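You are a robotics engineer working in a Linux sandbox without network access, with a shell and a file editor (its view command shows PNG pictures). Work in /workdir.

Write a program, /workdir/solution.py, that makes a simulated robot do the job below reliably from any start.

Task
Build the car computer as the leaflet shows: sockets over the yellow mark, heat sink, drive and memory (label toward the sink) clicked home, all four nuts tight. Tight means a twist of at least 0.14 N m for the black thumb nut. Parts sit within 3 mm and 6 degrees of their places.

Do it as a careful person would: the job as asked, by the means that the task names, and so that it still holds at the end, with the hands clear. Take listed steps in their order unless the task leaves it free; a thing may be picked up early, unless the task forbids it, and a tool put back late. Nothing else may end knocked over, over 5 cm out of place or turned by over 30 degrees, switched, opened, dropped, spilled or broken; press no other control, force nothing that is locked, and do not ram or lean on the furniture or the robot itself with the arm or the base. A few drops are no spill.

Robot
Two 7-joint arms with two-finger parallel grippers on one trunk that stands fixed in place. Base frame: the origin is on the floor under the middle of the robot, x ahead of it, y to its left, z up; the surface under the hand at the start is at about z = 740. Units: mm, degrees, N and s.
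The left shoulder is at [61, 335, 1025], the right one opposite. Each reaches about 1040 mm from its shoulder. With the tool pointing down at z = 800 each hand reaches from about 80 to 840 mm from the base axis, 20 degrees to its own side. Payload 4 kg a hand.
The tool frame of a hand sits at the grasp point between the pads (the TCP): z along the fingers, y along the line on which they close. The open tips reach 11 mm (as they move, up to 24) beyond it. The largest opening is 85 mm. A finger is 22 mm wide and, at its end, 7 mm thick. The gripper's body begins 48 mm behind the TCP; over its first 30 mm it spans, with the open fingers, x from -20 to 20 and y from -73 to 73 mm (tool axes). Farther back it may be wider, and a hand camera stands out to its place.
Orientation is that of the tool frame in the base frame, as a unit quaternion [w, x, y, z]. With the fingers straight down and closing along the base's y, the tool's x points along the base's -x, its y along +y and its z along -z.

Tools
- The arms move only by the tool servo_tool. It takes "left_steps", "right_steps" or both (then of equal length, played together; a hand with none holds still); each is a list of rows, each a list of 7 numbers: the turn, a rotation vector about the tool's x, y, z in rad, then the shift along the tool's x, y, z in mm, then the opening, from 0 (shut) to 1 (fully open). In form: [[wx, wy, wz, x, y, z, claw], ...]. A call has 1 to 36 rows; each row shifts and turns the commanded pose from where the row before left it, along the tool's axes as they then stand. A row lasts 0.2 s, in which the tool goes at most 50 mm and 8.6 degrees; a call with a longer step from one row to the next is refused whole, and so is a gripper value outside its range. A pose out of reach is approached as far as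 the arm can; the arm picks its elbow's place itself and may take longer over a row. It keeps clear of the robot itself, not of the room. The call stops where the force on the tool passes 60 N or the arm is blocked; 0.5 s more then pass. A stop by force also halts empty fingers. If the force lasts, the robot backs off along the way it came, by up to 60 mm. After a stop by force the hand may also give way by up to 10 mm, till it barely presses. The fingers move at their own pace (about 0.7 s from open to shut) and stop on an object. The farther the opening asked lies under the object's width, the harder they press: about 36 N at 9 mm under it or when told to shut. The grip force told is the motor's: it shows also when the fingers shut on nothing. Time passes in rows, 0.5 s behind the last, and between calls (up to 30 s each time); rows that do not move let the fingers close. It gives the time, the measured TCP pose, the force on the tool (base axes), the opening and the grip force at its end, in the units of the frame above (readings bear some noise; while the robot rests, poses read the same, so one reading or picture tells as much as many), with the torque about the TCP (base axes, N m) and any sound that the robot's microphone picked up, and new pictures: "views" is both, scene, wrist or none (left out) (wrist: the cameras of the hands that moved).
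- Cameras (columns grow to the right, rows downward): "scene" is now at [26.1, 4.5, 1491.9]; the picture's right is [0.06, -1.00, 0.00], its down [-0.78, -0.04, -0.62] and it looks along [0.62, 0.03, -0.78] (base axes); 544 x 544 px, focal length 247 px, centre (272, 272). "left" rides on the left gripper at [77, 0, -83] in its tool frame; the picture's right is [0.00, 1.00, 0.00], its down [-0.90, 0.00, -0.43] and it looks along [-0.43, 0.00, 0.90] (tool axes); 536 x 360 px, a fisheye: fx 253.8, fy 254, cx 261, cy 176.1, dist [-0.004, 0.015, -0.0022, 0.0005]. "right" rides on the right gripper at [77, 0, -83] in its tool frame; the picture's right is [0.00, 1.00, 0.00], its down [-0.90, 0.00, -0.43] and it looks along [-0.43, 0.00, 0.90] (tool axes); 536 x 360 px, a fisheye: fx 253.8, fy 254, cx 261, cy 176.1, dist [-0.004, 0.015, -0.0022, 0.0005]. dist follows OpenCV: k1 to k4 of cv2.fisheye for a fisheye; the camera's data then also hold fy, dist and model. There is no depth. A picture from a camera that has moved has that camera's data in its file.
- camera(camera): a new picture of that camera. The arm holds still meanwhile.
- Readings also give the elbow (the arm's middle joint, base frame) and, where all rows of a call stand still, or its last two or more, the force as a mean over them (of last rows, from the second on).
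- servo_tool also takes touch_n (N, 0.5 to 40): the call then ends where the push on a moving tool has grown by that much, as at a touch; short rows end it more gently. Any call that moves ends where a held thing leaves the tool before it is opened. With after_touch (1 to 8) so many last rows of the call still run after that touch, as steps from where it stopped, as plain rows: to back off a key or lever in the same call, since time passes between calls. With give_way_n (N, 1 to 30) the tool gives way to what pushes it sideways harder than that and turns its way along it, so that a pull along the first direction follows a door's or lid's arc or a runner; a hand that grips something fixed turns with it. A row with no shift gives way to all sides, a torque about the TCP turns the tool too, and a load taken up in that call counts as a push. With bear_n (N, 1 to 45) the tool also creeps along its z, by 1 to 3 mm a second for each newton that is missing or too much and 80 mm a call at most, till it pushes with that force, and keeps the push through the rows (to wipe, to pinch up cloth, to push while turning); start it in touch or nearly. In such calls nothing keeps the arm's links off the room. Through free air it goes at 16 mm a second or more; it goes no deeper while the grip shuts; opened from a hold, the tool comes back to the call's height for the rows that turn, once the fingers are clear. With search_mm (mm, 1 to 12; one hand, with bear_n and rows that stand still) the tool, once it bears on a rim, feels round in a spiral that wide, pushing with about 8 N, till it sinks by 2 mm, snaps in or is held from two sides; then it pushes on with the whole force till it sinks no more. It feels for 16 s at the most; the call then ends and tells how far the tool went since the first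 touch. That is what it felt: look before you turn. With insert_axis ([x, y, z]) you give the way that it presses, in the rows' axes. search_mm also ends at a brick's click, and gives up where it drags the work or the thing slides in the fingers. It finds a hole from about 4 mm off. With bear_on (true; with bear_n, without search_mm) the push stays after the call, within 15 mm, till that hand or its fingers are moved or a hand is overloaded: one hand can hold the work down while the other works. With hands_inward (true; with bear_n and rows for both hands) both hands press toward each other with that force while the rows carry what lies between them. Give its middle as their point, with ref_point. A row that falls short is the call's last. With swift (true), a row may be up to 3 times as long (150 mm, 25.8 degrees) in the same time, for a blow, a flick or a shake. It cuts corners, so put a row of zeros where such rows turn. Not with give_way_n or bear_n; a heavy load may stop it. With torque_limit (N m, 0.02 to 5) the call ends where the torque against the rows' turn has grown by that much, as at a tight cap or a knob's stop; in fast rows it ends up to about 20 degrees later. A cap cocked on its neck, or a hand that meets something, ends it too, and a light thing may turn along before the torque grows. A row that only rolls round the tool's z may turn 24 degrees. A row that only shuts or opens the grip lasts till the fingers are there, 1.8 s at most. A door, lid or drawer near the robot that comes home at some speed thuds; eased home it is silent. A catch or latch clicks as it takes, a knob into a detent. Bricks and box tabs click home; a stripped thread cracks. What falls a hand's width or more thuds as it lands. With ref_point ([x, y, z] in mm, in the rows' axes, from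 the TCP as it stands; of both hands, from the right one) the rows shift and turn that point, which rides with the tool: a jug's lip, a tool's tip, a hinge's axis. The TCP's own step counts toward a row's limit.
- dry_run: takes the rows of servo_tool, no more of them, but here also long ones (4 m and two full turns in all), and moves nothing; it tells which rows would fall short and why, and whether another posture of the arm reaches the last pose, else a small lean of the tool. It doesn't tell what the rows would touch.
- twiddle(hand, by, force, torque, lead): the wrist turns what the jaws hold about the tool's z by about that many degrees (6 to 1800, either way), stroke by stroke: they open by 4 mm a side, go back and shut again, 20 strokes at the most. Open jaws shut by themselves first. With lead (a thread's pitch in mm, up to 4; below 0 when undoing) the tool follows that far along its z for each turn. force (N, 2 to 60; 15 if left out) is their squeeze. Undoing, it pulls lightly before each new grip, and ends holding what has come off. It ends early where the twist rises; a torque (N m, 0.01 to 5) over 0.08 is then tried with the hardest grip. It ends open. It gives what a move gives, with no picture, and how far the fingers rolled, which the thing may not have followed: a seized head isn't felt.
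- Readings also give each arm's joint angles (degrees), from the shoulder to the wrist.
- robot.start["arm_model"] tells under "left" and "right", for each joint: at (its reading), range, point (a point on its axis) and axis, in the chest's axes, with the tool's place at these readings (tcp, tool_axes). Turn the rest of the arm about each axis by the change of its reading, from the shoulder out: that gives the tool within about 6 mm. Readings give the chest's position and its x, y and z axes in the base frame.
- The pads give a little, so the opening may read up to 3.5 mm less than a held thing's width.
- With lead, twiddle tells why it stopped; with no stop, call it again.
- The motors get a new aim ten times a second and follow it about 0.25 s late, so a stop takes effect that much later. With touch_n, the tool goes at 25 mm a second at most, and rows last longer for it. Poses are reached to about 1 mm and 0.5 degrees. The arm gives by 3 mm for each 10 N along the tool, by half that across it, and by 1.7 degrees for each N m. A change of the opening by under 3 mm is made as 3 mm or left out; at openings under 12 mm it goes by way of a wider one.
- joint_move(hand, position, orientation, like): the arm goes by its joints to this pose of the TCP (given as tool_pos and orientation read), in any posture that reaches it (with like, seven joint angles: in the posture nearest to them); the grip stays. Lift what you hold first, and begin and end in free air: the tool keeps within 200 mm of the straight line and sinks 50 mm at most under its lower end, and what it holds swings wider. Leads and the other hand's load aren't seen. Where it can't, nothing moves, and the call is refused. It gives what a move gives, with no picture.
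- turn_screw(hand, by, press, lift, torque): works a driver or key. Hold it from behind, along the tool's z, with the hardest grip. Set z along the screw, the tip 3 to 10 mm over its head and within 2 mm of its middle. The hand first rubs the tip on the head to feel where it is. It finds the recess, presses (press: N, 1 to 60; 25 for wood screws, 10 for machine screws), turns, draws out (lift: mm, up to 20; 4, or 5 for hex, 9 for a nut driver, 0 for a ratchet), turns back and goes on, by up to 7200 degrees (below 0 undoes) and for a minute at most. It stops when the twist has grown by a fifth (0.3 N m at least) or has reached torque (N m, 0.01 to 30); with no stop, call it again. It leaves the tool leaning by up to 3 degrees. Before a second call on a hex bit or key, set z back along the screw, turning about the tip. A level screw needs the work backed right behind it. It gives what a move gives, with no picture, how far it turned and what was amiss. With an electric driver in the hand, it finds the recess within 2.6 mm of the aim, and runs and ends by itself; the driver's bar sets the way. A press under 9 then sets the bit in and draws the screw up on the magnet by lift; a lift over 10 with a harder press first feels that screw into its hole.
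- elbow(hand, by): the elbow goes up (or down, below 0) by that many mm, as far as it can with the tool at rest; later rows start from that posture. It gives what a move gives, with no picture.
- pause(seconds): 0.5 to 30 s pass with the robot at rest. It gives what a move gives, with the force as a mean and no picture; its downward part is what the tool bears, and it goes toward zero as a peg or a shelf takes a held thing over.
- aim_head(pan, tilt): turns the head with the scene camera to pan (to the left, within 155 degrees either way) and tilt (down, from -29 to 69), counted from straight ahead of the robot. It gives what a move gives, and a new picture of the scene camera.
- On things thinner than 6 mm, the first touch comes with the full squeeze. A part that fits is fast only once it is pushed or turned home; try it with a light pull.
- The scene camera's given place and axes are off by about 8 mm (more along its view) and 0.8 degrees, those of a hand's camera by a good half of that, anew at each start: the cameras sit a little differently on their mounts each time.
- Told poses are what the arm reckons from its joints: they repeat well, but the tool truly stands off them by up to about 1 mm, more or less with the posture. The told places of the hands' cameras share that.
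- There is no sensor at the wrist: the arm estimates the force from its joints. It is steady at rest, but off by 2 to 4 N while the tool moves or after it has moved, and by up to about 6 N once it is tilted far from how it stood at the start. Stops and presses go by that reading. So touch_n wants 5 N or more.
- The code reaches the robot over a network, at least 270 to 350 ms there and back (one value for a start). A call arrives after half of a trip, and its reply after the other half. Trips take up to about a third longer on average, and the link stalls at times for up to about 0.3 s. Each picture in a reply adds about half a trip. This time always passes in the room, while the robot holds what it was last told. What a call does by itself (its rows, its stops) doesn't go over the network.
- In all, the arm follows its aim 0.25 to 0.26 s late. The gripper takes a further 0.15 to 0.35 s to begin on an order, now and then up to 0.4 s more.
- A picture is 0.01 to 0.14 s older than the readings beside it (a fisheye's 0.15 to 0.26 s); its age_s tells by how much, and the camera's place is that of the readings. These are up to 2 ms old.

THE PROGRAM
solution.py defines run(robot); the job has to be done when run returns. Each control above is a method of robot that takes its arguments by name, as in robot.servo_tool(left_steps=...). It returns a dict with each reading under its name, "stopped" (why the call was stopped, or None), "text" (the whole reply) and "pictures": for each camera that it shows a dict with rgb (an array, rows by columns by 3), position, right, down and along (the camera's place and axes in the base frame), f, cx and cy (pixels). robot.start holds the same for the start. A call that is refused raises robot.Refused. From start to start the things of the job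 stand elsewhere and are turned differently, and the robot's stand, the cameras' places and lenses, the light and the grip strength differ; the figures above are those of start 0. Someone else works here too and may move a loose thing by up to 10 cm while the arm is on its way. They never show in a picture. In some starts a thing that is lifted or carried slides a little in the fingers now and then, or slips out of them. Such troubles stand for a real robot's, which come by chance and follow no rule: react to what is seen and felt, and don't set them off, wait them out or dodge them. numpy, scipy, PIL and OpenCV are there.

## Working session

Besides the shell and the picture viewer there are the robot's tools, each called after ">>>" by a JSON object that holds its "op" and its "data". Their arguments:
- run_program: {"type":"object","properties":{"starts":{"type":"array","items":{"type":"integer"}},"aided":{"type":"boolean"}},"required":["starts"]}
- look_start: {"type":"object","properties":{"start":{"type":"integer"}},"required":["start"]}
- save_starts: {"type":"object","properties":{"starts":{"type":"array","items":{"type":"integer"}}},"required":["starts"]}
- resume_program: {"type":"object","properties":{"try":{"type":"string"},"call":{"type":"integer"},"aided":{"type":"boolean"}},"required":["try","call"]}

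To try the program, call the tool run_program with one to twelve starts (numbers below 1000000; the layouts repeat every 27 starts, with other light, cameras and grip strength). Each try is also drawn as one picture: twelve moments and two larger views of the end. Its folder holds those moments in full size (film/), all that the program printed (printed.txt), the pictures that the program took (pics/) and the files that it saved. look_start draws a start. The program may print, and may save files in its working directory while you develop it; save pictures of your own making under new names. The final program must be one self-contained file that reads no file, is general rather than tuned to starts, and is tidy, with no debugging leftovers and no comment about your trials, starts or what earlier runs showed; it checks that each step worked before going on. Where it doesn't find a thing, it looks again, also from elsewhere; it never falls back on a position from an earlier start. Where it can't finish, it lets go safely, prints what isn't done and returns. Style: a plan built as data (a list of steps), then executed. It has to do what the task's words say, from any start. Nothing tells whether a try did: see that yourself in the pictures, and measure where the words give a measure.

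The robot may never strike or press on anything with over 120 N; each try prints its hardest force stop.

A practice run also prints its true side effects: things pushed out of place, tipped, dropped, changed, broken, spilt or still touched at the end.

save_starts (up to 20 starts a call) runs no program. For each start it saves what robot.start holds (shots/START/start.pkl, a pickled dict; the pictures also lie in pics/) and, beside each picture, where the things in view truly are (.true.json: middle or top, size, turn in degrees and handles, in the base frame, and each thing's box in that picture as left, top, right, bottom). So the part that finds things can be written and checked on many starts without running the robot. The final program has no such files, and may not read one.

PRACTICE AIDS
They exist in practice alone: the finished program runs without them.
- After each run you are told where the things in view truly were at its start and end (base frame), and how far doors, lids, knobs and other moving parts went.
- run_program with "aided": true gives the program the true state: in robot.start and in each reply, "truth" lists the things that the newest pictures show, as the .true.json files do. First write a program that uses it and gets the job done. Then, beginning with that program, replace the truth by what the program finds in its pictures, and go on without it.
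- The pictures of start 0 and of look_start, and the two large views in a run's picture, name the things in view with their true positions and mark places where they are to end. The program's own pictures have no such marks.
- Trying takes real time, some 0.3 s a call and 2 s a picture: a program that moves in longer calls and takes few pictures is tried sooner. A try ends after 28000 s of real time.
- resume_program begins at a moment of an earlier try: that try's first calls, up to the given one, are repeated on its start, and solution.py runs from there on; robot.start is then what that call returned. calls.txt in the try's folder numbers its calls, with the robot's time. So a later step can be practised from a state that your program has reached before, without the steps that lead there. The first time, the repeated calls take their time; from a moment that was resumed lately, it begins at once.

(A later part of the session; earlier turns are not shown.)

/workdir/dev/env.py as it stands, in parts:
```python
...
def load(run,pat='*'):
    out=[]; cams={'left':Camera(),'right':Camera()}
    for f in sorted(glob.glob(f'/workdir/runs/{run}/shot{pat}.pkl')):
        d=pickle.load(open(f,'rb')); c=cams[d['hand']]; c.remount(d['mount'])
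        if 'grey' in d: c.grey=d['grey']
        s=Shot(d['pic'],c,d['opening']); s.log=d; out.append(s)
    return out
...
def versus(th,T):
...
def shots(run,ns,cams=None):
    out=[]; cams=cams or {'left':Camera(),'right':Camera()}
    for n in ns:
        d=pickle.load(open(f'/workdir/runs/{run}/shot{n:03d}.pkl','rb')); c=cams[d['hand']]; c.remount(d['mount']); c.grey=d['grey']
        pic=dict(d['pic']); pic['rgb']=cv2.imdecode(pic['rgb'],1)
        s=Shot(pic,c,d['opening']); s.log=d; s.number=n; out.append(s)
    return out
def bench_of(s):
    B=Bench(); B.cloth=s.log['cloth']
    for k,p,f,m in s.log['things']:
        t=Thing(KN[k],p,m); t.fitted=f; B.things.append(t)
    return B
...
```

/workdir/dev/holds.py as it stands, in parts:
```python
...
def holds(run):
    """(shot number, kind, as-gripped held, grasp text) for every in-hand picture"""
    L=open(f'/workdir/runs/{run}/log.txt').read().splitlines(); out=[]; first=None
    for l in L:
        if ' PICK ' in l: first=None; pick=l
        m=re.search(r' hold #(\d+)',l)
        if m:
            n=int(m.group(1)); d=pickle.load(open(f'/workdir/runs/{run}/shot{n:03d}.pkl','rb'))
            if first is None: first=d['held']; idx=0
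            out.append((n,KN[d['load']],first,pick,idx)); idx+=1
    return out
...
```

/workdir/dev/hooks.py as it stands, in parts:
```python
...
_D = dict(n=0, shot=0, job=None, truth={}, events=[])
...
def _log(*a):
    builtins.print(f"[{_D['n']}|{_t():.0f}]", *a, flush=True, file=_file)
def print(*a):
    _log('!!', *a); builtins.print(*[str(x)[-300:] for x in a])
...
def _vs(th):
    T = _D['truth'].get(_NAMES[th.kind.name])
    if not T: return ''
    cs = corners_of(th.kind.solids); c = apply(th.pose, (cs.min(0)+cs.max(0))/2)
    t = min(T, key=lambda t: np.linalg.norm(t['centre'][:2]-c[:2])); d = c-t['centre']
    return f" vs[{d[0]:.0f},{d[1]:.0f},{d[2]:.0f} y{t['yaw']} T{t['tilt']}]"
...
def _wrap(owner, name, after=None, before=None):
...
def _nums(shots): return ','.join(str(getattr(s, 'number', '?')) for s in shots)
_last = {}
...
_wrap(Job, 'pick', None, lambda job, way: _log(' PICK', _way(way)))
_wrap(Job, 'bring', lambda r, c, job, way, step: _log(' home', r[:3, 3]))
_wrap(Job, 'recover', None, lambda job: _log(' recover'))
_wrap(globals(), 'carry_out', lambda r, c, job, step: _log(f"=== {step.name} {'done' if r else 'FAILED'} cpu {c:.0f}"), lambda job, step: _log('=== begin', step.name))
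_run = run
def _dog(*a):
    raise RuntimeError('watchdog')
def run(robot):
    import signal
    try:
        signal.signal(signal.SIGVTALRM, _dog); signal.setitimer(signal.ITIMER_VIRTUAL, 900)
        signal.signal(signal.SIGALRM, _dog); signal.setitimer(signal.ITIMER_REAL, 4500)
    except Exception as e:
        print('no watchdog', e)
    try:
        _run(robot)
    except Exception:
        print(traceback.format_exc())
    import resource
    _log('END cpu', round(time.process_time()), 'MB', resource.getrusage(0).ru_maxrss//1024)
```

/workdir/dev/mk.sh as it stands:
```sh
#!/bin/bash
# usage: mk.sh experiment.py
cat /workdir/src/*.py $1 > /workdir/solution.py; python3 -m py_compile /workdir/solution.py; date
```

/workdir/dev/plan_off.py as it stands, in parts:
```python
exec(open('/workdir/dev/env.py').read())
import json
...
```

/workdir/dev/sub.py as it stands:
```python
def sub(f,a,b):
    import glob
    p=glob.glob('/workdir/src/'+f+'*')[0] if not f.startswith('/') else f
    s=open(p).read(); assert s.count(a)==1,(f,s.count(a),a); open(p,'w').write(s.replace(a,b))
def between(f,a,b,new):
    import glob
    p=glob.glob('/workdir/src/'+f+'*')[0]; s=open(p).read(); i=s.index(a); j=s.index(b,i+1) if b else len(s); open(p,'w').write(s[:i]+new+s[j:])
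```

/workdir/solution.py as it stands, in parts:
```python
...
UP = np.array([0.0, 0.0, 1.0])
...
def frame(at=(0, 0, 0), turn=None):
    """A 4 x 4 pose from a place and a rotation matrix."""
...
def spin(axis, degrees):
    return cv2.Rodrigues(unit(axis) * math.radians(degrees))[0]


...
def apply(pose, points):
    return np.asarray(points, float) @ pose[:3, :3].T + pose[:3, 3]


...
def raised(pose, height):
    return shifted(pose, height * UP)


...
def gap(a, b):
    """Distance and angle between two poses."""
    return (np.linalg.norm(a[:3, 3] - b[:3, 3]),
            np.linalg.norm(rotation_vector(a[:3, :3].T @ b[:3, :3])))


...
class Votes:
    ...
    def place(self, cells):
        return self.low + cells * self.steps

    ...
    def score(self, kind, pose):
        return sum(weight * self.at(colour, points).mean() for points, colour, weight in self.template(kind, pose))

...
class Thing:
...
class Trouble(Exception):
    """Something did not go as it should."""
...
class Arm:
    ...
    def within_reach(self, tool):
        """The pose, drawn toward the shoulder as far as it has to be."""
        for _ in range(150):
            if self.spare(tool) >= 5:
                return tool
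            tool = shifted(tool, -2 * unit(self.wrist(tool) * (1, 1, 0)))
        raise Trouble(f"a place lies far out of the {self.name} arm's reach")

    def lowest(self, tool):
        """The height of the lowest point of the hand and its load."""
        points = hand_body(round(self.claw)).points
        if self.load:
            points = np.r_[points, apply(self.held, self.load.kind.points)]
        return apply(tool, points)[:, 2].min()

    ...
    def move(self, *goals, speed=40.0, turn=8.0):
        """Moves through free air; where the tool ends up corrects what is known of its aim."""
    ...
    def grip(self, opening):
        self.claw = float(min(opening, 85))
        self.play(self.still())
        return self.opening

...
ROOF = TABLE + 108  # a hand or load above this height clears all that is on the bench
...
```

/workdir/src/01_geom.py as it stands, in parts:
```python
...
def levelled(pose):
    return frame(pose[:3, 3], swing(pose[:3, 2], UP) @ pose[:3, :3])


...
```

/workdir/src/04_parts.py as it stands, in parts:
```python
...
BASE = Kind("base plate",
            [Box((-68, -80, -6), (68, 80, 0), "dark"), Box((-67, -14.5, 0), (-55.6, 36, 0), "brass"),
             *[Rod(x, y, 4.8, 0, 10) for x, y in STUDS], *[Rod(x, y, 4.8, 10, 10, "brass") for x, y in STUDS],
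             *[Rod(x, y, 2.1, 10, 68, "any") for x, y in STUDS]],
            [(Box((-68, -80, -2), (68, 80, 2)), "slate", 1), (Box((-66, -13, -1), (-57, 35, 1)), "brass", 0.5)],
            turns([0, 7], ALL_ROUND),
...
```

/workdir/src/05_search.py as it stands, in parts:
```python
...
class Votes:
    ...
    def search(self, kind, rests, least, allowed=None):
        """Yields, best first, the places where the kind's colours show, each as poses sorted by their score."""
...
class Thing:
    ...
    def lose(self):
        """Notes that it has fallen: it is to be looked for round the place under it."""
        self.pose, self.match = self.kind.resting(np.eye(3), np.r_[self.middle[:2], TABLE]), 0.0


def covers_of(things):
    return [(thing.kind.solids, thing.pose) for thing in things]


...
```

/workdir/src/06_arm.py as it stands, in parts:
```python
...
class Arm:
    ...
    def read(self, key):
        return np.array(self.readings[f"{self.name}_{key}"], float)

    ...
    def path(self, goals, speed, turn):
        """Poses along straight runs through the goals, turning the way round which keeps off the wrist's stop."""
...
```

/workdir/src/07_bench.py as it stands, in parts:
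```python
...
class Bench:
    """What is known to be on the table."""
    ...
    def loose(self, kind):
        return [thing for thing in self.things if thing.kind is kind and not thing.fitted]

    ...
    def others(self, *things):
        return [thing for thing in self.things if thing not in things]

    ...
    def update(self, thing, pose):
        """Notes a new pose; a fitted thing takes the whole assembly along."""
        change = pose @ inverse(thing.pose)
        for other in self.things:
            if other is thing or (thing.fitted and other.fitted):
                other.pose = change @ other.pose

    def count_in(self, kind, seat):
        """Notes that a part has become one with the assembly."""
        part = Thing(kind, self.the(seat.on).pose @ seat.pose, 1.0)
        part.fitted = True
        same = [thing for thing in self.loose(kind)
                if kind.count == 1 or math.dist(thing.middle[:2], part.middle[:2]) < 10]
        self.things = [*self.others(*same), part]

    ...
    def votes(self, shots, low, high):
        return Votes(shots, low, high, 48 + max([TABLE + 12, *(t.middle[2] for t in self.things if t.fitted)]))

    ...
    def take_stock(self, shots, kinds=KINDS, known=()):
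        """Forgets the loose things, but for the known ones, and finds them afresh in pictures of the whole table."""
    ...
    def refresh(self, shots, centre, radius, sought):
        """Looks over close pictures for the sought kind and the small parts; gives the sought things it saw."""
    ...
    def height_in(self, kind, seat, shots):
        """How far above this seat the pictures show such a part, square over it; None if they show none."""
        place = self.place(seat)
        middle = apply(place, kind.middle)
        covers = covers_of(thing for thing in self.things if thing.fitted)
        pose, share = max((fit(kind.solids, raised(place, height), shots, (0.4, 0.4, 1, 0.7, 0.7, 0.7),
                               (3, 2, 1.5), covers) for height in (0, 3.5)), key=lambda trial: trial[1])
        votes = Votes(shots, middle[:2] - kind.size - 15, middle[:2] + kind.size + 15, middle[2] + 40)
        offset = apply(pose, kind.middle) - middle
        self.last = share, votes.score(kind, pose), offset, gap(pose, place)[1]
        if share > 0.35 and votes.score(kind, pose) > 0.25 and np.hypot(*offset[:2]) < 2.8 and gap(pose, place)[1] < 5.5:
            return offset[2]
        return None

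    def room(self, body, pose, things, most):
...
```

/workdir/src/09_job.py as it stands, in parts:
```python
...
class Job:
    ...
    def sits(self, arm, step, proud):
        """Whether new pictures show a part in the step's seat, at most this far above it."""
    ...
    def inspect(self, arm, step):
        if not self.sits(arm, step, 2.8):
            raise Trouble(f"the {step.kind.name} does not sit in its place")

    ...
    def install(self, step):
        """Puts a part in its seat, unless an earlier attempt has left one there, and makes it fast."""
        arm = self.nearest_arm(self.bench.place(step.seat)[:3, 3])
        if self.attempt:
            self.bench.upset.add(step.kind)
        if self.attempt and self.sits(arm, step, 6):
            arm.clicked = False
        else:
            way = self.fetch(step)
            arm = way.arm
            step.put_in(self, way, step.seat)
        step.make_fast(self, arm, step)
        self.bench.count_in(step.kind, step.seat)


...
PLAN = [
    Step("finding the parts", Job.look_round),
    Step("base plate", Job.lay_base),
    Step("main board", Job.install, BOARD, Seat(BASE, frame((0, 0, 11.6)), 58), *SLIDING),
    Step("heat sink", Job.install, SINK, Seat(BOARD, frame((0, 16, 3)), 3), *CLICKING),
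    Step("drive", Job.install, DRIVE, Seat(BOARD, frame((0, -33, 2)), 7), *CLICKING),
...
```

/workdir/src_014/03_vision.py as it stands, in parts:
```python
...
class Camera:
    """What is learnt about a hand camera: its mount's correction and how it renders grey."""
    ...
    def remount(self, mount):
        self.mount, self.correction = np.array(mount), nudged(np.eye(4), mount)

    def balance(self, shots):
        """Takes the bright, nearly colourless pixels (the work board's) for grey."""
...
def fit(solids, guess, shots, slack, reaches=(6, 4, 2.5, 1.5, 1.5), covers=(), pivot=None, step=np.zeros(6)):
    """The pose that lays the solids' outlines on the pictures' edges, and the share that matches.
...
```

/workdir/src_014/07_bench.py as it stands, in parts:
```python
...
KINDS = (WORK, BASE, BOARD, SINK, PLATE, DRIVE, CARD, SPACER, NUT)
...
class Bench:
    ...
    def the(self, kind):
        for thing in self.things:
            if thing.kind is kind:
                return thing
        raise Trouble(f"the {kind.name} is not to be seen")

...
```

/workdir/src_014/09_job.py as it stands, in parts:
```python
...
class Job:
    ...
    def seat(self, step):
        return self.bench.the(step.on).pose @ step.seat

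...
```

```bash
cd /workdir; cat > dev/stock_off.py <<'E'
exec(open('/workdir/dev/env.py').read())
up='-u' in sys.argv
for run in [a for a in sys.argv[1:] if a[0]!='-']:
    cams={'left':Camera(),'right':Camera()}
    S=shots(run,range(12),cams); C=shots(run,range(12,26),cams); L=shots(run,[26],cams)[0]
    for h,c in cams.items():
        last=[pickle.load(open(f,'rb')) for f in sorted(glob.glob(f'/workdir/runs/{run}/shot0[2-9]*.pkl'))[6:]]
        d=[d for d in last if d['hand']==h]
        if d: c.remount(d[0]['mount'])
        c.balance([s for s in S if s.log['hand']==h])
    T=[t for v in L.log['truth'].values() for t in v]
    B=Bench(); t0=time.time()
    if up: B.upset=set(KINDS)
    B.take_stock(S,[BASE]); o=[versus(B.the(BASE),T)]
    B.refresh(C[7:],B.the(BASE).middle,20,BASE); B.take_stock(S,known=B.loose(BASE))
    print(run[4:],o[0],'|',*(t.kind.name[:2]+versus(t,T) for t in B.things),f'{time.time()-t0:.0f}s',flush=True)
E
cat > dev/seat_off.py <<'E'
exec(open('/workdir/dev/env.py').read())
import re,collections
R=collections.defaultdict(list)
for run in sys.argv[1:]:
    log=open(f'/workdir/runs/{run}/log.txt').read(); k=None; done=[]
    for st in PLAN[2:]:
        m=re.search(rf'=== begin {st.name}\n(.*?)=== {st.name} done',log,re.S)
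        if not m: break
        ns=re.findall(r'measure #(\d+),(\d+) ',m.group(1))[-1]
        S=shots(run,map(int,ns)); B=bench_of(S[-1]); done.append(st)
        B.things=[t for t in B.things if t.fitted]
        on=B.the(st.seat.on); p,sh=fit(on.kind.solids,levelled(on.pose),S,(4,4,.5,.3,.3,4),(9,6,4,2.5,1.5,1.5),covers_of(B.others(on))); B.update(on,p)
        h=B.height_in(st.kind,st.seat,S); R[st.kind.name,'yes'].append((*B.last[:2],B.last[2][2],np.hypot(*B.last[2][:2]),h is not None))
        B.count_in(st.kind,st.seat)
        i=PLAN.index(st)
        if i+1<len(PLAN):
            nx=PLAN[i+1]; h=B.height_in(nx.kind,nx.seat,S); R[nx.kind.name,'no'].append((*B.last[:2],B.last[2][2],np.hypot(*B.last[2][:2]),h is not None))
for k,v in sorted(R.items()):
    v=np.array(v,float); print(k,len(v),'share %.2f..%.2f votes %.2f..%.2f z %.1f..%.1f xy<%.1f'%(v[:,0].min(),v[:,0].max(),v[:,1].min(),v[:,1].max(),v[:,2].min(),v[:,2].max(),v[:,3].max()),'seen',int(v[:,4].sum()))
E
R=$(cd runs; ls -d 014*); (python3 dev/stock_off.py $R > /tmp/p1.txt 2>&1 &  python3 dev/seat_off.py $R > /tmp/p2.txt 2>&1; wait); cat /tmp/p1.txt /tmp/p2.txt | cut -c1-420
```

```text
start1 1.28[1,-0,-2] | wo1.19[1,-1,-1] ba1.32[-1,-1,-1] ma1.21[-1,-1,-1] he1.24[-0,-1,-1] to1.13[1,-1,-1] fl0.87[-0,-1,-1] me1.23[-0,-1,-1] sp1.30[0,-1,1] sp1.30[0,-1,1] sp1.17[1,-1,0] sp1.04[1,-1,0] th1.30[1,-0,0] th1.28[1,-1,0] th1.18[0,-1,0] th0.99[1,-1,1 T180/180] 18s
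start15 1.06[-2,-0,-3] | wo1.06[-1,-0,-1] ba1.42[-0,2,-1] ma1.14[0,2,-1] he1.19[1,1,-1 T34/35] to0.92[-1,1,-3] fl0.87[-0,2,-0] me1.09[-0,3,0] sp1.13[-2,-1,0] sp0.97[-0,1,0] sp0.86[-2,-1,-0] sp0.81[-0,-1,1] th1.24[-1,0,0] th1.15(545,-302) th1.14[-1,-1,-1] th0.98[-1,1,-1] 23s
start20 0.89[-1,-0,-1 T8/8] | wo0.98[-1,-1,-1] ba1.02[-1,-1,-1 T8/8] ma1.24[-0,-1,-1] he1.07[-1,1,-1] to1.00[1,1,-3] fl0.84[-1,-1,-0] me1.05[-0,-0,1] sp1.21[1,-0,0] sp1.17[0,0,0] sp1.07[-0,1,1] sp0.97[1,0,0] th1.33[0,-0,-0] th1.32[1,0,0] th1.25[0,0,-0] th1.14[1,-0,-1 T90/90] 23s
start23 1.31[0,1,-1] | wo1.18[0,1,-1] ba1.43[-1,0,-1] ma1.29[-0,0,-1] he1.04[1,0,-3] to1.07[0,0,-2] fl1.12[-1,0,-0] me1.18[-1,1,-1] sp1.15[0,1,0] sp1.09[0,1,1] sp1.06[1,0,0] sp0.85[1,0,0] th1.37[1,0,-1] th1.31[0,0,0] th1.28[1,0,-0] th1.03[1,0,1 T178/180] 27s
start3 1.27[-1,-1,-2] | wo1.12[-1,-1,-1] ba1.42[-1,-0,-1] ma1.25[-0,-0,-1] he1.25[-0,-0,-0 T19/20] to0.90[0,1,-3 y2] fl0.89[-0,-0,-0] me1.19[-0,0,0] sp1.24[-1,-2,-1] sp1.17[-1,-1,-0 T92/90] sp1.04[-1,-0,1] sp0.80[1,-0,-0] th1.11[1,-1,0] th1.05[1,-1,0] th0.98[0,-1,0] th0.92(571,-297) 26s
start4 1.26[0,-0,-1] | wo1.16[1,0,-1] ba1.37[0,-1,-1] ma1.27[0,-1,-2] he1.19[0,-0,-0] to1.14[2,-0,-2] fl1.00[0,-1,-1] me0.98[-0,1,-1] sp1.08[1,-0,-0] sp1.07[1,0,-0] sp0.95[2,-1,0] sp0.94[2,-0,0] th1.22[1,-0,-0] th1.20[0,-0,-1] th1.17[2,0,-0 T39/38] th1.17[1,-1,-1] 24s
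start5 1.17[1,-0,-2] | wo0.98[1,1,-1] ba1.37[0,-1,-2] ma1.43[1,-0,-2] he1.11[-0,-1,-2 T14/14] to1.14[1,1,-3] fl0.90[0,-1,-2] me1.03[0,-1,-1] sp1.21[1,1,-1] sp1.20[1,1,-1] sp1.14[1,1,-1] sp0.91[1,1,0] th1.23[2,1,-1] th1.18[2,1,-1] th1.18[1,1,-0] th1.10[1,-1,4 T179/180] 22s
start7 1.26[-0,-0,-2] | wo1.25[-0,-0,-1] ba1.38[0,1,-1] ma1.22[1,1,-1] he1.17[1,1,-1] to1.22[0,-0,-2] fl0.92[0,1,-1] me1.07[1,2,0] sp1.31[0,-0,-0] sp1.27[-0,-0,-1] sp1.26[0,-1,-0] sp1.19[-0,1,-0] th1.32[0,-0,-0] th1.22[0,-0,-0] th1.20[-0,0,-0] th1.12[0,-0,-0] 20s
start8 1.07[-1,1,-2] | wo1.24[-0,-0,-1] ba1.40[0,1,-1] ma1.16[1,2,-1] he1.21[1,2,-0] to1.02[-0,-0,-3] fl0.86[0,1,-0] me1.01[1,2,0] sp1.27[-0,-0,-1] sp0.98[0,1,0] sp0.89[0,1,1] sp0.83[-1,-0,-0] th1.28[-0,-0,-0] th1.28[0,0,-0] th1.20[-0,-0,-0] th1.16[0,-1,-1 T89/90] 27s
('flash drive', 'no') 9 share 0.18..0.36 votes 0.02..0.56 z -1.4..4.4 xy<1.6 seen 2
('flash drive', 'yes') 6 share 0.90..0.97 votes 0.45..0.63 z -0.0..0.7 xy<0.5 seen 6
('heat sink', 'no') 9 share 0.22..0.34 votes 0.00..0.01 z -1.7..5.6 xy<1.7 seen 0
('heat sink', 'yes') 9 share 0.43..0.57 votes 0.70..0.80 z -0.4..1.6 xy<1.4 seen 9
('main board', 'yes') 9 share 0.70..0.76 votes 0.94..1.13 z -0.1..0.6 xy<0.8 seen 9
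('memory card', 'no') 6 share 0.24..0.54 votes -0.01..0.05 z -4.7..3.4 xy<1.9 seen 0
('memory card', 'yes') 6 share 0.39..0.54 votes 0.79..1.04 z -2.3..1.4 xy<0.6 seen 6
('spacer', 'no') 24 share 0.02..0.14 votes -0.04..0.00 z 3.7..5.3 xy<1.3 seen 0
('spacer', 'yes') 24 share 0.80..0.97 votes 0.17..0.41 z -0.0..2.7 xy<1.0 seen 18
('thumb nut', 'no') 20 share 0.00..0.23 votes -0.06..0.10 z -1.5..5.2 xy<1.2 seen 0
('thumb nut', 'yes') 15 share 0.74..0.96 votes 0.16..0.76 z -1.2..0.0 xy<1.1 seen 10
('top plate', 'no') 6 share 0.19..0.28 votes -0.01..0.02 z -1.6..5.6 xy<1.4 seen 0
('top plate', 'yes') 6 share 0.73..0.79 votes 0.47..0.62 z 1.0..2.5 xy<1.2 seen 6
```

```bash
cd /workdir; cat > /tmp/ed.py <<'E'
import sys; sys.path.insert(0,'/workdir/dev')
from sub import *
sub('07','''        offset = apply(pose, kind.middle) - middle
        self.last = share, votes.score(kind, pose), offset, gap(pose, place)[1]
        if share > 0.35 and votes.score(kind, pose) > 0.25 and np.hypot(*offset[:2]) < 2.8 and gap(pose, place)[1] < 5.5:
            return offset[2]
        return None
''','''        match, offset = share + 0.5 * votes.score(kind, pose), apply(pose, kind.middle) - middle
        return offset[2] if match > 0.7 and np.hypot(*offset[:2]) < 2.8 and gap(pose, place)[1] < 5.5 else None
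''')
sub('09','self.sits(arm, step, 2.8)','self.sits(arm, step, 4)')
sub('09','self.sits(arm, step, 6)','self.sits(arm, step, 7)')
H='/workdir/dev/hooks.py'
sub(H,"_wrap(Job, 'bring', lambda r, c, job, way, step: _log(' home', r[:3, 3]))","""_wrap(Job, 'bring', lambda r, c, job, way, step: _log(' home', r[:3, 3]))
_wrap(Bench, 'height_in', lambda r, c, b, kind, seat, shots: _log(f" height_in #{_nums(shots)} {kind.name} {r if r is None else round(r, 1)} share {_last['fit'][1]:.2f}", _vs(Thing(kind, b.place(seat)))))
_wrap(Arm, 'swing_elbow', lambda r, c, arm, path: _log(f" swing {arm.name} cpu {c:.1f}", _last['ja'], '->', arm.read('joint angles')), lambda arm, path: _last.update(ja=arm.read('joint angles')))""")
sub(H,"_run = run\n","""_glide = Arm.glide
_D['drops'] = {}
_rng = np.random.default_rng(0)
def _dropping(arm, path):
    todo = arm.load and _D['drops'].get(arm.load.kind.name)
    if not todo or len(path) < 8 or arm.lowest(path[len(path)//2]) < ROOF - 25 or _D.get('once') is arm.load:
        return _glide(arm, path)
    share, tilt = todo.pop(0)
    if share is None:
        _D['once'] = arm.load
        return _glide(arm, path)
    high = [k for k, p in enumerate(path) if arm.lowest(p) > ROOF - 25]
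    k = high[int(share * (len(high) - 1))]
    _glide(arm, path[:k + 1])
    if tilt:
        over = frame(arm.aim[:3, 3], spin(spin(UP, _rng.uniform(0, 360))[:, 0], tilt) @ arm.aim[:3, :3])
        arm.move(arm.within_reach(raised(over, 10)), speed=20)
    thing, arm.load = arm.load, None
    arm.grip(arm.opening + 8); arm.grip(0)
    _log(' DROPPED', thing.kind.name, thing.middle)
    thing.lose()
    raise Trouble('dropped on purpose')
Arm.glide = _dropping
_run = run
""")
sub(H,"    try:\n        _run(robot)","""    try:
        n = min(_STARTS, key=lambda n: math.dist(_STARTS[n], [*robot.start['left_tool_pos'], *robot.start['right_tool_pos']])) if '_STARTS' in globals() else None
        if '_DROPS' in globals() and n in _DROPS:
            _D['drops'], last = _DROPS[n]; _log('start', n, _DROPS[n])
            del PLAN[[s.name for s in PLAN].index(last) + 1:]
        _run(robot)""")
E
python3 /tmp/ed.py
python3 - <<'E' > dev/starts.py
import pickle
print('_STARTS =',{n:[*d['left_tool_pos'],*d['right_tool_pos']] for n in range(27) for d in [pickle.load(open(f'/workdir/shots/{n}/start.pkl','rb'))]})
E
head -c 300 dev/starts.py; cat > dev/drops.py <<'E'
_DROPS = {
 7: ({'heat sink': [(0.1, 30), (0.3, 35), (0.9, 30)]}, 'drive'),
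 24: ({'flash drive': [(0.1, 0), (0.5, 20), (0.9, 20)]}, 'memory'),
 0: ({'memory card': [(0.1, 0), (0.5, 20), (0.9, 20)]}, 'spacer 1'),
 12: ({'main board': [(0.1, 0)], 'spacer': [(0.9, 10), (0.5, 20)], 'top plate': [(0.2, 0)], 'thumb nut': [(0.95, 10), (0.7, 20)]}, 'nut 1'),
}
E
dev/mk.sh "dev/hooks.py dev/starts.py dev/drops.py"; python3 -m pyflakes solution.py 2>/dev/null | head
```

```text
_STARTS = {0: [443.3, 125.1, 1096.6, 413.1, -201.6, 1084.9], 1: [445.7, 112.4, 1086.9, 506.0, -370.3, 1004.8], 2: [408.7, 212.1, 1094.5, 482.8, -250.0, 1069.7], 3: [523.8, 145.8, 1025.2, 468.7, -275.8, 1090.1], 4: [459.0, 30.9, 993.7, 458.9, -291.4, 1038.6], 5: [444.3, 117.5, 1044.4, 489.6, -236.6, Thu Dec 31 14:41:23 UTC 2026
```

>>> {"op": "run_program", "data": {"starts": [15,20,23,8,5,7,24,0,12], "aided": true}}

```text
start 15: the program ran to its end; ended at 10 s after 3 calls; force stops 0; side effects: none; picture: runs/016_start15/film.png
truly, at the start (base frame, mm): computer base plate middle [588.0, 22.0, 789.0], turned -90.0 degrees; main board middle [672.0, 222.0, 771.0], turned -90.0 degrees; top plate with fan middle [673.0, -178.0, 771.0], turned -90.0 degrees; brass spacer middle [591.0, -209.0, 774.0], turned -118.0 degrees; brass spacer middle [409.0, -120.0, 762.0], turned -43.0 degrees; brass spacer middle [476.0, -49.0, 774.0], turned -73.0 degrees; brass spacer middle [432.0, 22.0, 762.0], turned -145.0 degrees; blue heat sink middle [458.0, 252.0, 762.0], turned -6.0 degrees; blue memory card middle [568.0, 267.0, 768.0], turned -90.0 degrees; red flash drive middle [508.0, 267.0, 771.0], turned -90.0 degrees; black thumb nut middle [420.0, -81.0, 747.0], turned -157.0 degrees; black thumb nut middle [438.0, -15.0, 747.0], turned -58.0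 degrees; black thumb nut middle [546.0, -302.0, 747.0], turned 140.0 degrees; black thumb nut middle [493.0, -319.0, 747.0], turned -75.0 degrees; grey work board middle [608.0, 22.0, 753.0], turned -90.0 degrees; green work shorts middle [582.0, 481.0, 773.0], its own corners (two of the hem, then the upper outer ends) [[572.0, 435.0, 741.0], [701.0, 444.0, 741.0], [700.0, 549.0, 745.0], [552.0, 574.0, 742.0]], the middle of its top edge [658.0, 501.0, 741.0], 18% lying open
truly, at the end (base frame, mm): computer base plate middle [588.0, 22.0, 789.0], turned -90.0 degrees; main board middle [672.0, 222.0, 771.0], turned -90.0 degrees; top plate with fan middle [673.0, -178.0, 771.0], turned -90.0 degrees; brass spacer middle [591.0, -209.0, 774.0], turned -118.0 degrees; brass spacer middle [409.0, -120.0, 762.0], turned -43.0 degrees; brass spacer middle [476.0, -49.0, 774.0], turned -73.0 degrees; brass spacer middle [432.0, 22.0, 762.0], turned -145.0 degrees; blue heat sink middle [458.0, 252.0, 762.0], turned -6.0 degrees; blue memory card middle [568.0, 267.0, 768.0], turned -90.0 degrees; red flash drive middle [508.0, 267.0, 771.0], turned -90.0 degrees; black thumb nut middle [420.0, -81.0, 747.0], turned -157.0 degrees; black thumb nut middle [438.0, -15.0, 747.0], turned -58.0 degrees; black thumb nut middle [546.0, -302.0, 747.0], turned 140.0 degrees; black thumb nut middle [493.0, -319.0, 747.0], turned -75.0 degrees; green work shorts middle [582.0, 481.0, 773.0], its own corners (two of the hem, then the upper outer ends) [[572.0, 435.0, 741.0], [701.0, 444.0, 741.0], [700.0, 549.0, 745.0], [552.0, 574.0, 742.0]], the middle of its top edge [658.0, 501.0, 741.0], 18% lying open
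 wanted else []
                                                                    ^^^^^^
  File "solution.py", line 756, in search
    density = np.take_along_axis(self.colours[kind.patches[0][1]], above, 2).max(2)
                                 ~~~~~~~~~~~~^^^^^^^^^^^^^^^^^^^^
KeyError: 'grey'

start 20: the program ran to its end; ended at 11 s after 3 calls; force stops 0; side effects: none; picture: runs/016_start20/film.png
truly, at the start (base frame, mm): computer base plate middle [459.0, 31.0, 786.0], turned -83.0 degrees; main board middle [672.0, 222.0, 771.0], turned -90.0 degrees; top plate with fan middle [673.0, -178.0, 771.0], turned -90.0 degrees; brass spacer middle [596.0, -83.0, 774.0], turned -73.0 degrees; brass spacer middle [507.0, -156.0, 774.0], turned 180.0 degrees; brass spacer middle [491.0, -123.0, 774.0], turned 102.0 degrees; brass spacer middle [561.0, -270.0, 774.0], turned 29.0 degrees; blue heat sink middle [433.0, 203.0, 753.0], turned -46.0 degrees; blue memory card middle [568.0, 267.0, 768.0], turned -90.0 degrees; red flash drive middle [508.0, 267.0, 771.0], turned -90.0 degrees; black thumb nut middle [538.0, -112.0, 759.0], turned -10.0 degrees; black thumb nut middle [435.0, -142.0, 747.0], turned -164.0 degrees; black thumb nut middle [466.0, -294.0, 751.0], turned 144.0 degrees; black thumb nut middle [481.0, -325.0, 747.0], turned 138.0 degrees; grey work board middle [608.0, 22.0, 753.0], turned -90.0 degrees
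truly, at the end (base frame, mm): computer base plate middle [459.0, 31.0, 786.0], turned -83.0 degrees; main board middle [672.0, 222.0, 771.0], turned -90.0 degrees; top plate with fan middle [673.0, -178.0, 771.0], turned -90.0 degrees; brass spacer middle [596.0, -83.0, 774.0], turned -73.0 degrees; brass spacer middle [507.0, -156.0, 774.0], turned 180.0 degrees; brass spacer middle [491.0, -123.0, 774.0], turned 102.0 degrees; brass spacer middle [561.0, -270.0, 774.0], turned 29.0 degrees; blue heat sink middle [433.0, 203.0, 753.0], turned -46.0 degrees; blue memory card middle [568.0, 267.0, 768.0], turned -90.0 degrees; red flash drive middle [508.0, 267.0, 771.0], turned -90.0 degrees; black thumb nut middle [538.0, -112.0, 759.0], turned -10.0 degrees; black thumb nut middle [435.0, -142.0, 747.0], turned -164.0 degrees; black thumb nut middle [466.0, -294.0, 751.0], turned 144.0 degrees; black thumb nut middle [481.0, -325.0, 747.0], turned 138.0 degrees; green work shorts middle [582.0, 481.0, 773.0], its own corners (two of the hem, then the upper outer ends) [[572.0, 435.0, 741.0], [701.0, 444.0, 741.0], [700.0, 549.0, 745.0], [552.0, 574.0, 742.0]], the middle of its top edge [658.0, 501.0, 741.0], 18% lying open; grey work board middle [608.0, 22.0, 753.0], turned -90.0 degrees
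 wanted else []
                                                                    ^^^^^^
  File "solution.py", line 756, in search
    density = np.take_along_axis(self.colours[kind.patches[0][1]], above, 2).max(2)
                                 ~~~~~~~~~~~~^^^^^^^^^^^^^^^^^^^^
KeyError: 'grey'

start 23: the program ran to its end; ended at 12 s after 4 calls; force stops 0; side effects: none; picture: runs/016_start23/film.png
truly, at the start (base frame, mm): computer base plate middle [688.0, -78.0, 789.0], turned -90.0 degrees; main board middle [772.0, 122.0, 771.0], turned -90.0 degrees; top plate with fan middle [773.0, -278.0, 771.0], turned -90.0 degrees; brass spacer middle [645.0, -185.0, 774.0], turned 35.0 degrees; brass spacer middle [545.0, -253.0, 762.0], turned -35.0 degrees; brass spacer middle [663.0, -252.0, 774.0], turned 115.0 degrees; brass spacer middle [604.0, -268.0, 774.0], turned 126.0 degrees; blue heat sink middle [670.0, 41.0, 765.0], turned 89.0 degrees; blue memory card middle [668.0, 167.0, 768.0], turned -90.0 degrees; red flash drive middle [608.0, 167.0, 771.0], turned -90.0 degrees; black thumb nut middle [535.0, -109.0, 747.0], turned -13.0 degrees; black thumb nut middle [533.0, -157.0, 747.0], turned -79.0 degrees; black thumb nut middle [583.0, -320.0, 759.0], turned -2.0 degrees; black thumb nut middle [535.0, -416.0, 747.0], turned -180.0 degrees; grey work board middle [708.0, -78.0, 753.0], turned -90.0 degrees; green work shorts middle [682.0, 381.0, 773.0], its own corners (two of the hem, then the upper outer ends) [[672.0, 336.0, 741.0], [801.0, 344.0, 741.0], [800.0, 449.0, 745.0], [652.0, 474.0, 742.0]], the middle of its top edge [758.0, 401.0, 741.0], 18% lying open
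truly, at the end (base frame, mm): computer base plate middle [688.0, -78.0, 789.0], turned -90.0 degrees; main board middle [772.0, 122.0, 771.0], turned -90.0 degrees; top plate with fan middle [773.0, -278.0, 771.0], turned -90.0 degrees; brass spacer middle [645.0, -185.0, 774.0], turned 35.0 degrees; brass spacer middle [545.0, -253.0, 762.0], turned -35.0 degrees; brass spacer middle [663.0, -252.0, 774.0], turned 115.0 degrees; brass spacer middle [604.0, -268.0, 774.0], turned 126.0 degrees; blue heat sink middle [670.0, 41.0, 765.0], turned 89.0 degrees; blue memory card middle [668.0, 167.0, 768.0], turned -90.0 degrees; red flash drive middle [608.0, 167.0, 771.0], turned -90.0 degrees; black thumb nut middle [535.0, -109.0, 747.0], turned -13.0 degrees; black thumb nut middle [533.0, -157.0, 747.0], turned -79.0 degrees; black thumb nut middle [583.0, -320.0, 759.0], turned -2.0 degrees; black thumb nut middle [535.0, -416.0, 747.0], turned -180.0 degrees; green work shorts middle [682.0, 381.0, 773.0], its own corners (two of the hem, then the upper outer ends) [[672.0, 336.0, 741.0], [801.0, 344.0, 741.0], [800.0, 449.0, 745.0], [652.0, 474.0, 742.0]], the middle of its top edge [758.0, 401.0, 741.0], 18% lying open; grey work board middle [708.0, -78.0, 753.0], turned -90.0 degrees
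 wanted else []
                                                                    ^^^^^^
  File "solution.py", line 756, in search
    density = np.take_along_axis(self.colours[kind.patches[0][1]], above, 2).max(2)
                                 ~~~~~~~~~~~~^^^^^^^^^^^^^^^^^^^^
KeyError: 'grey'

start 8: the program ran to its end; ended at 85 s after 48 calls; force stops 0; side effects: none; picture: runs/016_start8/film.png
truly, at the start (base frame, mm): computer base plate middle [588.0, 22.0, 789.0], turned -90.0 degrees; main board middle [672.0, 222.0, 771.0], turned -90.0 degrees; top plate with fan middle [673.0, -178.0, 771.0], turned -90.0 degrees; brass spacer middle [435.0, -15.0, 762.0], turned 174.0 degrees; brass spacer middle [441.0, 18.0, 762.0], turned -97.0 degrees; brass spacer middle [487.0, -1.0, 774.0], turned -162.0 degrees; brass spacer middle [444.0, -162.0, 762.0], turned 112.0 degrees; blue heat sink middle [509.0, 318.0, 765.0], turned 13.0 degrees; blue memory card middle [568.0, 267.0, 768.0], turned -90.0 degrees; red flash drive middle [508.0, 267.0, 771.0], turned -90.0 degrees; black thumb nut middle [611.0, -305.0, 751.0], turned 134.0 degrees; black thumb nut middle [469.0, -124.0, 759.0], turned 115.0 degrees; black thumb nut middle [475.0, -245.0, 759.0], turned -69.0 degrees; black thumb nut middle [428.0, -248.0, 747.0], turned -69.0 degrees; green work shorts middle [582.0, 481.0, 773.0], its own corners (two of the hem, then the upper outer ends) [[572.0, 435.0, 741.0], [701.0, 444.0, 741.0], [700.0, 549.0, 745.0], [552.0, 574.0, 742.0]], the middle of its top edge [658.0, 501.0, 741.0], 18% lying open; grey work board middle [608.0, 22.0, 753.0], turned -90.0 degrees
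truly, at the end (base frame, mm): computer base plate middle [588.0, 22.0, 789.0], turned -90.0 degrees; main board middle [672.0, 222.0, 771.0], turned -90.0 degrees; top plate with fan middle [673.0, -178.0, 771.0], turned -90.0 degrees; brass spacer middle [435.0, -15.0, 762.0], turned 174.0 degrees; brass spacer middle [441.0, 18.0, 762.0], turned -97.0 degrees; brass spacer middle [487.0, -1.0, 774.0], turned -162.0 degrees; brass spacer middle [444.0, -162.0, 762.0], turned 112.0 degrees; blue heat sink middle [509.0, 318.0, 765.0], turned 13.0 degrees; blue memory card middle [568.0, 267.0, 768.0], turned -90.0 degrees; red flash drive middle [508.0, 267.0, 771.0], turned -90.0 degrees; black thumb nut middle [611.0, -305.0, 751.0], turned 134.0 degrees; black thumb nut middle [469.0, -124.0, 759.0], turned 115.0 degrees; black thumb nut middle [475.0, -245.0, 759.0], turned -69.0 degrees; black thumb nut middle [428.0, -248.0, 747.0], turned -69.0 degrees; green work shorts middle [582.0, 481.0, 773.0], its own corners (two of the hem, then the upper outer ends) [[572.0, 435.0, 741.0], [701.0, 444.0, 741.0], [700.0, 549.0, 745.0], [552.0, 574.0, 742.0]], the middle of its top edge [658.0, 501.0, 741.0], 18% lying open; grey work board middle [608.0, 22.0, 753.0], turned -90.0 degrees
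finding the parts: the right camera cannot see the base plate from enough sides
 wanted else []
                                                                    ^^^^^^
  File "solution.py", line 756, in search
    density = np.take_along_axis(self.colours[kind.patches[0][1]], above, 2).max(2)
                                 ~~~~~~~~~~~~^^^^^^^^^^^^^^^^^^^^
KeyError: 'grey'

start 5: the program ran to its end; ended at 11 s after 3 calls; force stops 0; side effects: none; picture: runs/016_start5/film.png
truly, at the start (base frame, mm): computer base plate middle [588.0, 22.0, 789.0], turned -90.0 degrees; main board middle [672.0, 222.0, 771.0], turned -90.0 degrees; top plate with fan middle [673.0, -178.0, 771.0], turned -90.0 degrees; brass spacer middle [460.0, -130.0, 762.0], turned 179.0 degrees; brass spacer middle [476.0, -59.0, 774.0], turned -43.0 degrees; brass spacer middle [501.0, -190.0, 774.0], turned -55.0 degrees; brass spacer middle [452.0, -182.0, 762.0], turned -10.0 degrees; blue heat sink middle [593.0, 347.0, 759.0], turned -128.0 degrees; blue memory card middle [568.0, 267.0, 768.0], turned -90.0 degrees; red flash drive middle [508.0, 267.0, 771.0], turned -90.0 degrees; black thumb nut middle [431.0, -84.0, 747.0], turned 58.0 degrees; black thumb nut middle [430.0, 28.0, 747.0], turned -94.0 degrees; black thumb nut middle [530.0, -297.0, 747.0], turned -2.0 degrees; black thumb nut middle [433.0, -261.0, 747.0], turned 137.0 degrees; grey work board middle [608.0, 22.0, 753.0], turned -90.0 degrees
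truly, at the end (base frame, mm): computer base plate middle [588.0, 22.0, 789.0], turned -90.0 degrees; main board middle [672.0, 222.0, 771.0], turned -90.0 degrees; top plate with fan middle [673.0, -178.0, 771.0], turned -90.0 degrees; brass spacer middle [460.0, -130.0, 762.0], turned 179.0 degrees; brass spacer middle [476.0, -59.0, 774.0], turned -43.0 degrees; brass spacer middle [501.0, -190.0, 774.0], turned -55.0 degrees; brass spacer middle [452.0, -182.0, 762.0], turned -10.0 degrees; blue heat sink middle [593.0, 347.0, 759.0], turned -128.0 degrees; blue memory card middle [568.0, 267.0, 768.0], turned -90.0 degrees; red flash drive middle [508.0, 267.0, 771.0], turned -90.0 degrees; black thumb nut middle [431.0, -84.0, 747.0], turned 58.0 degrees; black thumb nut middle [430.0, 28.0, 747.0], turned -94.0 degrees; black thumb nut middle [530.0, -297.0, 747.0], turned -2.0 degrees; black thumb nut middle [433.0, -261.0, 747.0], turned 137.0 degrees; green work shorts middle [582.0, 481.0, 773.0], its own corners (two of the hem, then the upper outer ends) [[572.0, 435.0, 741.0], [701.0, 444.0, 741.0], [700.0, 549.0, 745.0], [552.0, 574.0, 742.0]], the middle of its top edge [658.0, 501.0, 741.0], 18% lying open; grey work board middle [608.0, 22.0, 753.0], turned -90.0 degrees
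 wanted else []
                                                                    ^^^^^^
  File "solution.py", line 756, in search
    density = np.take_along_axis(self.colours[kind.patches[0][1]], above, 2).max(2)
                                 ~~~~~~~~~~~~^^^^^^^^^^^^^^^^^^^^
KeyError: 'grey'

start 7: the program ran to its end; ended at 11 s after 3 calls; force stops 0; side effects: none; picture: runs/016_start7/film.png
truly, at the start (base frame, mm): computer base plate middle [588.0, 22.0, 789.0], turned -90.0 degrees; main board middle [672.0, 222.0, 771.0], turned -90.0 degrees; top plate with fan middle [673.0, -178.0, 771.0], turned -90.0 degrees; brass spacer middle [424.0, -41.0, 762.0], turned 156.0 degrees; brass spacer middle [565.0, -294.0, 762.0], turned -180.0 degrees; brass spacer middle [442.0, -159.0, 762.0], turned -49.0 degrees; brass spacer middle [414.0, -69.0, 762.0], turned -66.0 degrees; blue heat sink middle [426.0, 186.0, 753.0], turned 130.0 degrees; blue memory card middle [568.0, 267.0, 768.0], turned -90.0 degrees; red flash drive middle [508.0, 267.0, 771.0], turned -90.0 degrees; black thumb nut middle [451.0, -108.0, 747.0], turned -170.0 degrees; black thumb nut middle [440.0, -6.0, 747.0], turned -93.0 degrees; black thumb nut middle [454.0, -240.0, 747.0], turned 107.0 degrees; black thumb nut middle [543.0, -246.0, 759.0], turned -113.0 degrees; grey work board middle [608.0, 22.0, 753.0], turned -90.0 degrees; green work shorts middle [582.0, 481.0, 773.0], its own corners (two of the hem, then the upper outer ends) [[572.0, 435.0, 741.0], [701.0, 444.0, 741.0], [700.0, 548.0, 745.0], [552.0, 574.0, 742.0]], the middle of its top edge [658.0, 501.0, 741.0], 18% lying open
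truly, at the end (base frame, mm): computer base plate middle [588.0, 22.0, 789.0], turned -90.0 degrees; main board middle [672.0, 222.0, 771.0], turned -90.0 degrees; top plate with fan middle [673.0, -178.0, 771.0], turned -90.0 degrees; brass spacer middle [424.0, -41.0, 762.0], turned 156.0 degrees; brass spacer middle [565.0, -294.0, 762.0], turned -180.0 degrees; brass spacer middle [442.0, -159.0, 762.0], turned -49.0 degrees; brass spacer middle [414.0, -69.0, 762.0], turned -66.0 degrees; blue heat sink middle [426.0, 186.0, 753.0], turned 130.0 degrees; blue memory card middle [568.0, 267.0, 768.0], turned -90.0 degrees; red flash drive middle [508.0, 267.0, 771.0], turned -90.0 degrees; black thumb nut middle [451.0, -108.0, 747.0], turned -170.0 degrees; black thumb nut middle [440.0, -6.0, 747.0], turned -93.0 degrees; black thumb nut middle [454.0, -240.0, 747.0], turned 107.0 degrees; black thumb nut middle [543.0, -246.0, 759.0], turned -113.0 degrees; green work shorts middle [582.0, 481.0, 773.0], its own corners (two of the hem, then the upper outer ends) [[572.0, 435.0, 741.0], [701.0, 444.0, 741.0], [700.0, 548.0, 745.0], [552.0, 574.0, 742.0]], the middle of its top edge [658.0, 501.0, 741.0], 18% lying open; grey work board middle [608.0, 22.0, 753.0], turned -90.0 degrees
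 wanted else []
                                                                    ^^^^^^
  File "solution.py", line 756, in search
    density = np.take_along_axis(self.colours[kind.patches[0][1]], above, 2).max(2)
                                 ~~~~~~~~~~~~^^^^^^^^^^^^^^^^^^^^
KeyError: 'grey'

start 24: the program ran to its end; ended at 10 s after 3 calls; force stops 0; side effects: none; picture: runs/016_start24/film.png
truly, at the start (base frame, mm): computer base plate middle [588.0, 22.0, 789.0], turned -90.0 degrees; main board middle [672.0, 222.0, 771.0], turned -90.0 degrees; top plate with fan middle [673.0, -178.0, 771.0], turned -90.0 degrees; brass spacer middle [428.0, 3.0, 762.0], turned 96.0 degrees; brass spacer middle [558.0, -122.0, 774.0], turned -114.0 degrees; brass spacer middle [559.0, -152.0, 774.0], turned -119.0 degrees; brass spacer middle [462.0, -175.0, 762.0], turned -114.0 degrees; blue heat sink middle [428.0, 257.0, 753.0], turned -45.0 degrees; blue memory card middle [568.0, 267.0, 768.0], turned -90.0 degrees; red flash drive middle [508.0, 267.0, 771.0], turned -90.0 degrees; black thumb nut middle [575.0, -275.0, 759.0], turned 79.0 degrees; black thumb nut middle [471.0, 13.0, 759.0], turned -167.0 degrees; black thumb nut middle [519.0, -290.0, 747.0], turned 163.0 degrees; black thumb nut middle [447.0, -290.0, 747.0], turned 14.0 degrees; grey work board middle [608.0, 22.0, 753.0], turned -90.0 degrees
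truly, at the end (base frame, mm): computer base plate middle [588.0, 22.0, 789.0], turned -90.0 degrees; main board middle [672.0, 222.0, 771.0], turned -90.0 degrees; top plate with fan middle [673.0, -178.0, 771.0], turned -90.0 degrees; brass spacer middle [428.0, 3.0, 762.0], turned 96.0 degrees; brass spacer middle [558.0, -122.0, 774.0], turned -114.0 degrees; brass spacer middle [559.0, -152.0, 774.0], turned -119.0 degrees; brass spacer middle [462.0, -175.0, 762.0], turned -114.0 degrees; blue heat sink middle [428.0, 257.0, 753.0], turned -45.0 degrees; blue memory card middle [568.0, 267.0, 768.0], turned -90.0 degrees; red flash drive middle [508.0, 267.0, 771.0], turned -90.0 degrees; black thumb nut middle [575.0, -275.0, 759.0], turned 79.0 degrees; black thumb nut middle [471.0, 13.0, 759.0], turned -167.0 degrees; black thumb nut middle [519.0, -290.0, 747.0], turned 163.0 degrees; black thumb nut middle [447.0, -290.0, 747.0], turned 14.0 degrees; green work shorts middle [582.0, 481.0, 773.0], its own corners (two of the hem, then the upper outer ends) [[572.0, 435.0, 741.0], [701.0, 444.0, 741.0], [700.0, 548.0, 745.0], [552.0, 574.0, 742.0]], the middle of its top edge [658.0, 501.0, 741.0], 18% lying open
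 wanted else []
                                                                    ^^^^^^
  File "solution.py", line 756, in search
    density = np.take_along_axis(self.colours[kind.patches[0][1]], above, 2).max(2)
                                 ~~~~~~~~~~~~^^^^^^^^^^^^^^^^^^^^
KeyError: 'grey'

start 0: the program ran to its end; ended at 10 s after 3 calls; force stops 0; side effects: none; picture: runs/016_start0/film.png
truly, at the start (base frame, mm): computer base plate middle [638.0, 22.0, 789.0], turned -90.0 degrees; main board middle [722.0, 222.0, 771.0], turned -90.0 degrees; top plate with fan middle [723.0, -178.0, 771.0], turned -90.0 degrees; brass spacer middle [546.0, -3.0, 774.0], turned -9.0 degrees; brass spacer middle [478.0, -151.0, 762.0], turned 70.0 degrees; brass spacer middle [505.0, -139.0, 762.0], turned 175.0 degrees; brass spacer middle [625.0, -260.0, 774.0], turned 30.0 degrees; blue heat sink middle [606.0, 346.0, 753.0], turned -87.0 degrees; blue memory card middle [618.0, 267.0, 768.0], turned -90.0 degrees; red flash drive middle [558.0, 267.0, 771.0], turned -90.0 degrees; black thumb nut middle [505.0, -37.0, 747.0], turned 61.0 degrees; black thumb nut middle [523.0, -185.0, 759.0], turned -51.0 degrees; black thumb nut middle [575.0, -252.0, 759.0], turned 32.0 degrees; black thumb nut middle [527.0, -272.0, 759.0], turned 21.0 degrees; grey work board middle [658.0, 22.0, 753.0], turned -90.0 degrees
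truly, at the end (base frame, mm): computer base plate middle [638.0, 22.0, 789.0], turned -90.0 degrees; main board middle [722.0, 222.0, 771.0], turned -90.0 degrees; top plate with fan middle [723.0, -178.0, 771.0], turned -90.0 degrees; brass spacer middle [546.0, -3.0, 774.0], turned -9.0 degrees; brass spacer middle [478.0, -151.0, 762.0], turned 70.0 degrees; brass spacer middle [505.0, -139.0, 762.0], turned 175.0 degrees; brass spacer middle [625.0, -260.0, 774.0], turned 30.0 degrees; blue heat sink middle [606.0, 346.0, 753.0], turned -87.0 degrees; blue memory card middle [618.0, 267.0, 768.0], turned -90.0 degrees; red flash drive middle [558.0, 267.0, 771.0], turned -90.0 degrees; black thumb nut middle [505.0, -37.0, 747.0], turned 61.0 degrees; black thumb nut middle [523.0, -185.0, 759.0], turned -51.0 degrees; black thumb nut middle [575.0, -252.0, 759.0], turned 32.0 degrees; black thumb nut middle [527.0, -272.0, 759.0], turned 21.0 degrees; green work shorts middle [632.0, 481.0, 773.0], its own corners (two of the hem, then the upper outer ends) [[622.0, 435.0, 741.0], [751.0, 444.0, 741.0], [750.0, 549.0, 745.0], [602.0, 574.0, 742.0]], the middle of its top edge [708.0, 501.0, 741.0], 18% lying open
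 wanted else []
                                                                    ^^^^^^
  File "solution.py", line 756, in search
    density = np.take_along_axis(self.colours[kind.patches[0][1]], above, 2).max(2)
                                 ~~~~~~~~~~~~^^^^^^^^^^^^^^^^^^^^
KeyError: 'grey'

start 12: the program ran to its end; ended at 10 s after 3 calls; force stops 0; side effects: none; picture: runs/016_start12/film.png
truly, at the start (base frame, mm): computer base plate middle [638.0, 22.0, 789.0], turned -90.0 degrees; main board middle [722.0, 222.0, 771.0], turned -90.0 degrees; top plate with fan middle [723.0, -178.0, 771.0], turned -90.0 degrees; brass spacer middle [605.0, -130.0, 774.0], turned -136.0 degrees; brass spacer middle [530.0, -58.0, 774.0], turned 28.0 degrees; brass spacer middle [498.0, -136.0, 762.0], turned 170.0 degrees; brass spacer middle [640.0, -305.0, 762.0], turned 80.0 degrees; blue heat sink middle [575.0, 142.0, 765.0], turned -24.0 degrees; blue memory card middle [618.0, 267.0, 768.0], turned -90.0 degrees; red flash drive middle [558.0, 267.0, 771.0], turned -90.0 degrees; black thumb nut middle [497.0, -58.0, 747.0], turned -174.0 degrees; black thumb nut middle [493.0, 11.0, 747.0], turned -56.0 degrees; black thumb nut middle [570.0, -302.0, 747.0], turned -31.0 degrees; black thumb nut middle [523.0, -254.0, 759.0], turned 123.0 degrees; grey work board middle [658.0, 22.0, 753.0], turned -90.0 degrees
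truly, at the end (base frame, mm): computer base plate middle [638.0, 22.0, 789.0], turned -90.0 degrees; main board middle [722.0, 222.0, 771.0], turned -90.0 degrees; top plate with fan middle [723.0, -178.0, 771.0], turned -90.0 degrees; brass spacer middle [605.0, -130.0, 774.0], turned -136.0 degrees; brass spacer middle [530.0, -58.0, 774.0], turned 28.0 degrees; brass spacer middle [498.0, -136.0, 762.0], turned 170.0 degrees; brass spacer middle [640.0, -305.0, 762.0], turned 80.0 degrees; blue heat sink middle [575.0, 142.0, 765.0], turned -24.0 degrees; blue memory card middle [618.0, 267.0, 768.0], turned -90.0 degrees; red flash drive middle [558.0, 267.0, 771.0], turned -90.0 degrees; black thumb nut middle [497.0, -58.0, 747.0], turned -174.0 degrees; black thumb nut middle [493.0, 11.0, 747.0], turned -56.0 degrees; black thumb nut middle [570.0, -302.0, 747.0], turned -31.0 degrees; black thumb nut middle [523.0, -254.0, 759.0], turned 123.0 degrees; green work shorts middle [632.0, 481.0, 773.0], its own corners (two of the hem, then the upper outer ends) [[622.0, 435.0, 741.0], [751.0, 444.0, 741.0], [750.0, 549.0, 745.0], [602.0, 574.0, 742.0]], the middle of its top edge [708.0, 501.0, 741.0], 18% lying open
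 wanted else []
                                                                    ^^^^^^
  File "solution.py", line 756, in search
    density = np.take_along_axis(self.colours[kind.patches[0][1]], above, 2).max(2)
                                 ~~~~~~~~~~~~^^^^^^^^^^^^^^^^^^^^
KeyError: 'grey'
```

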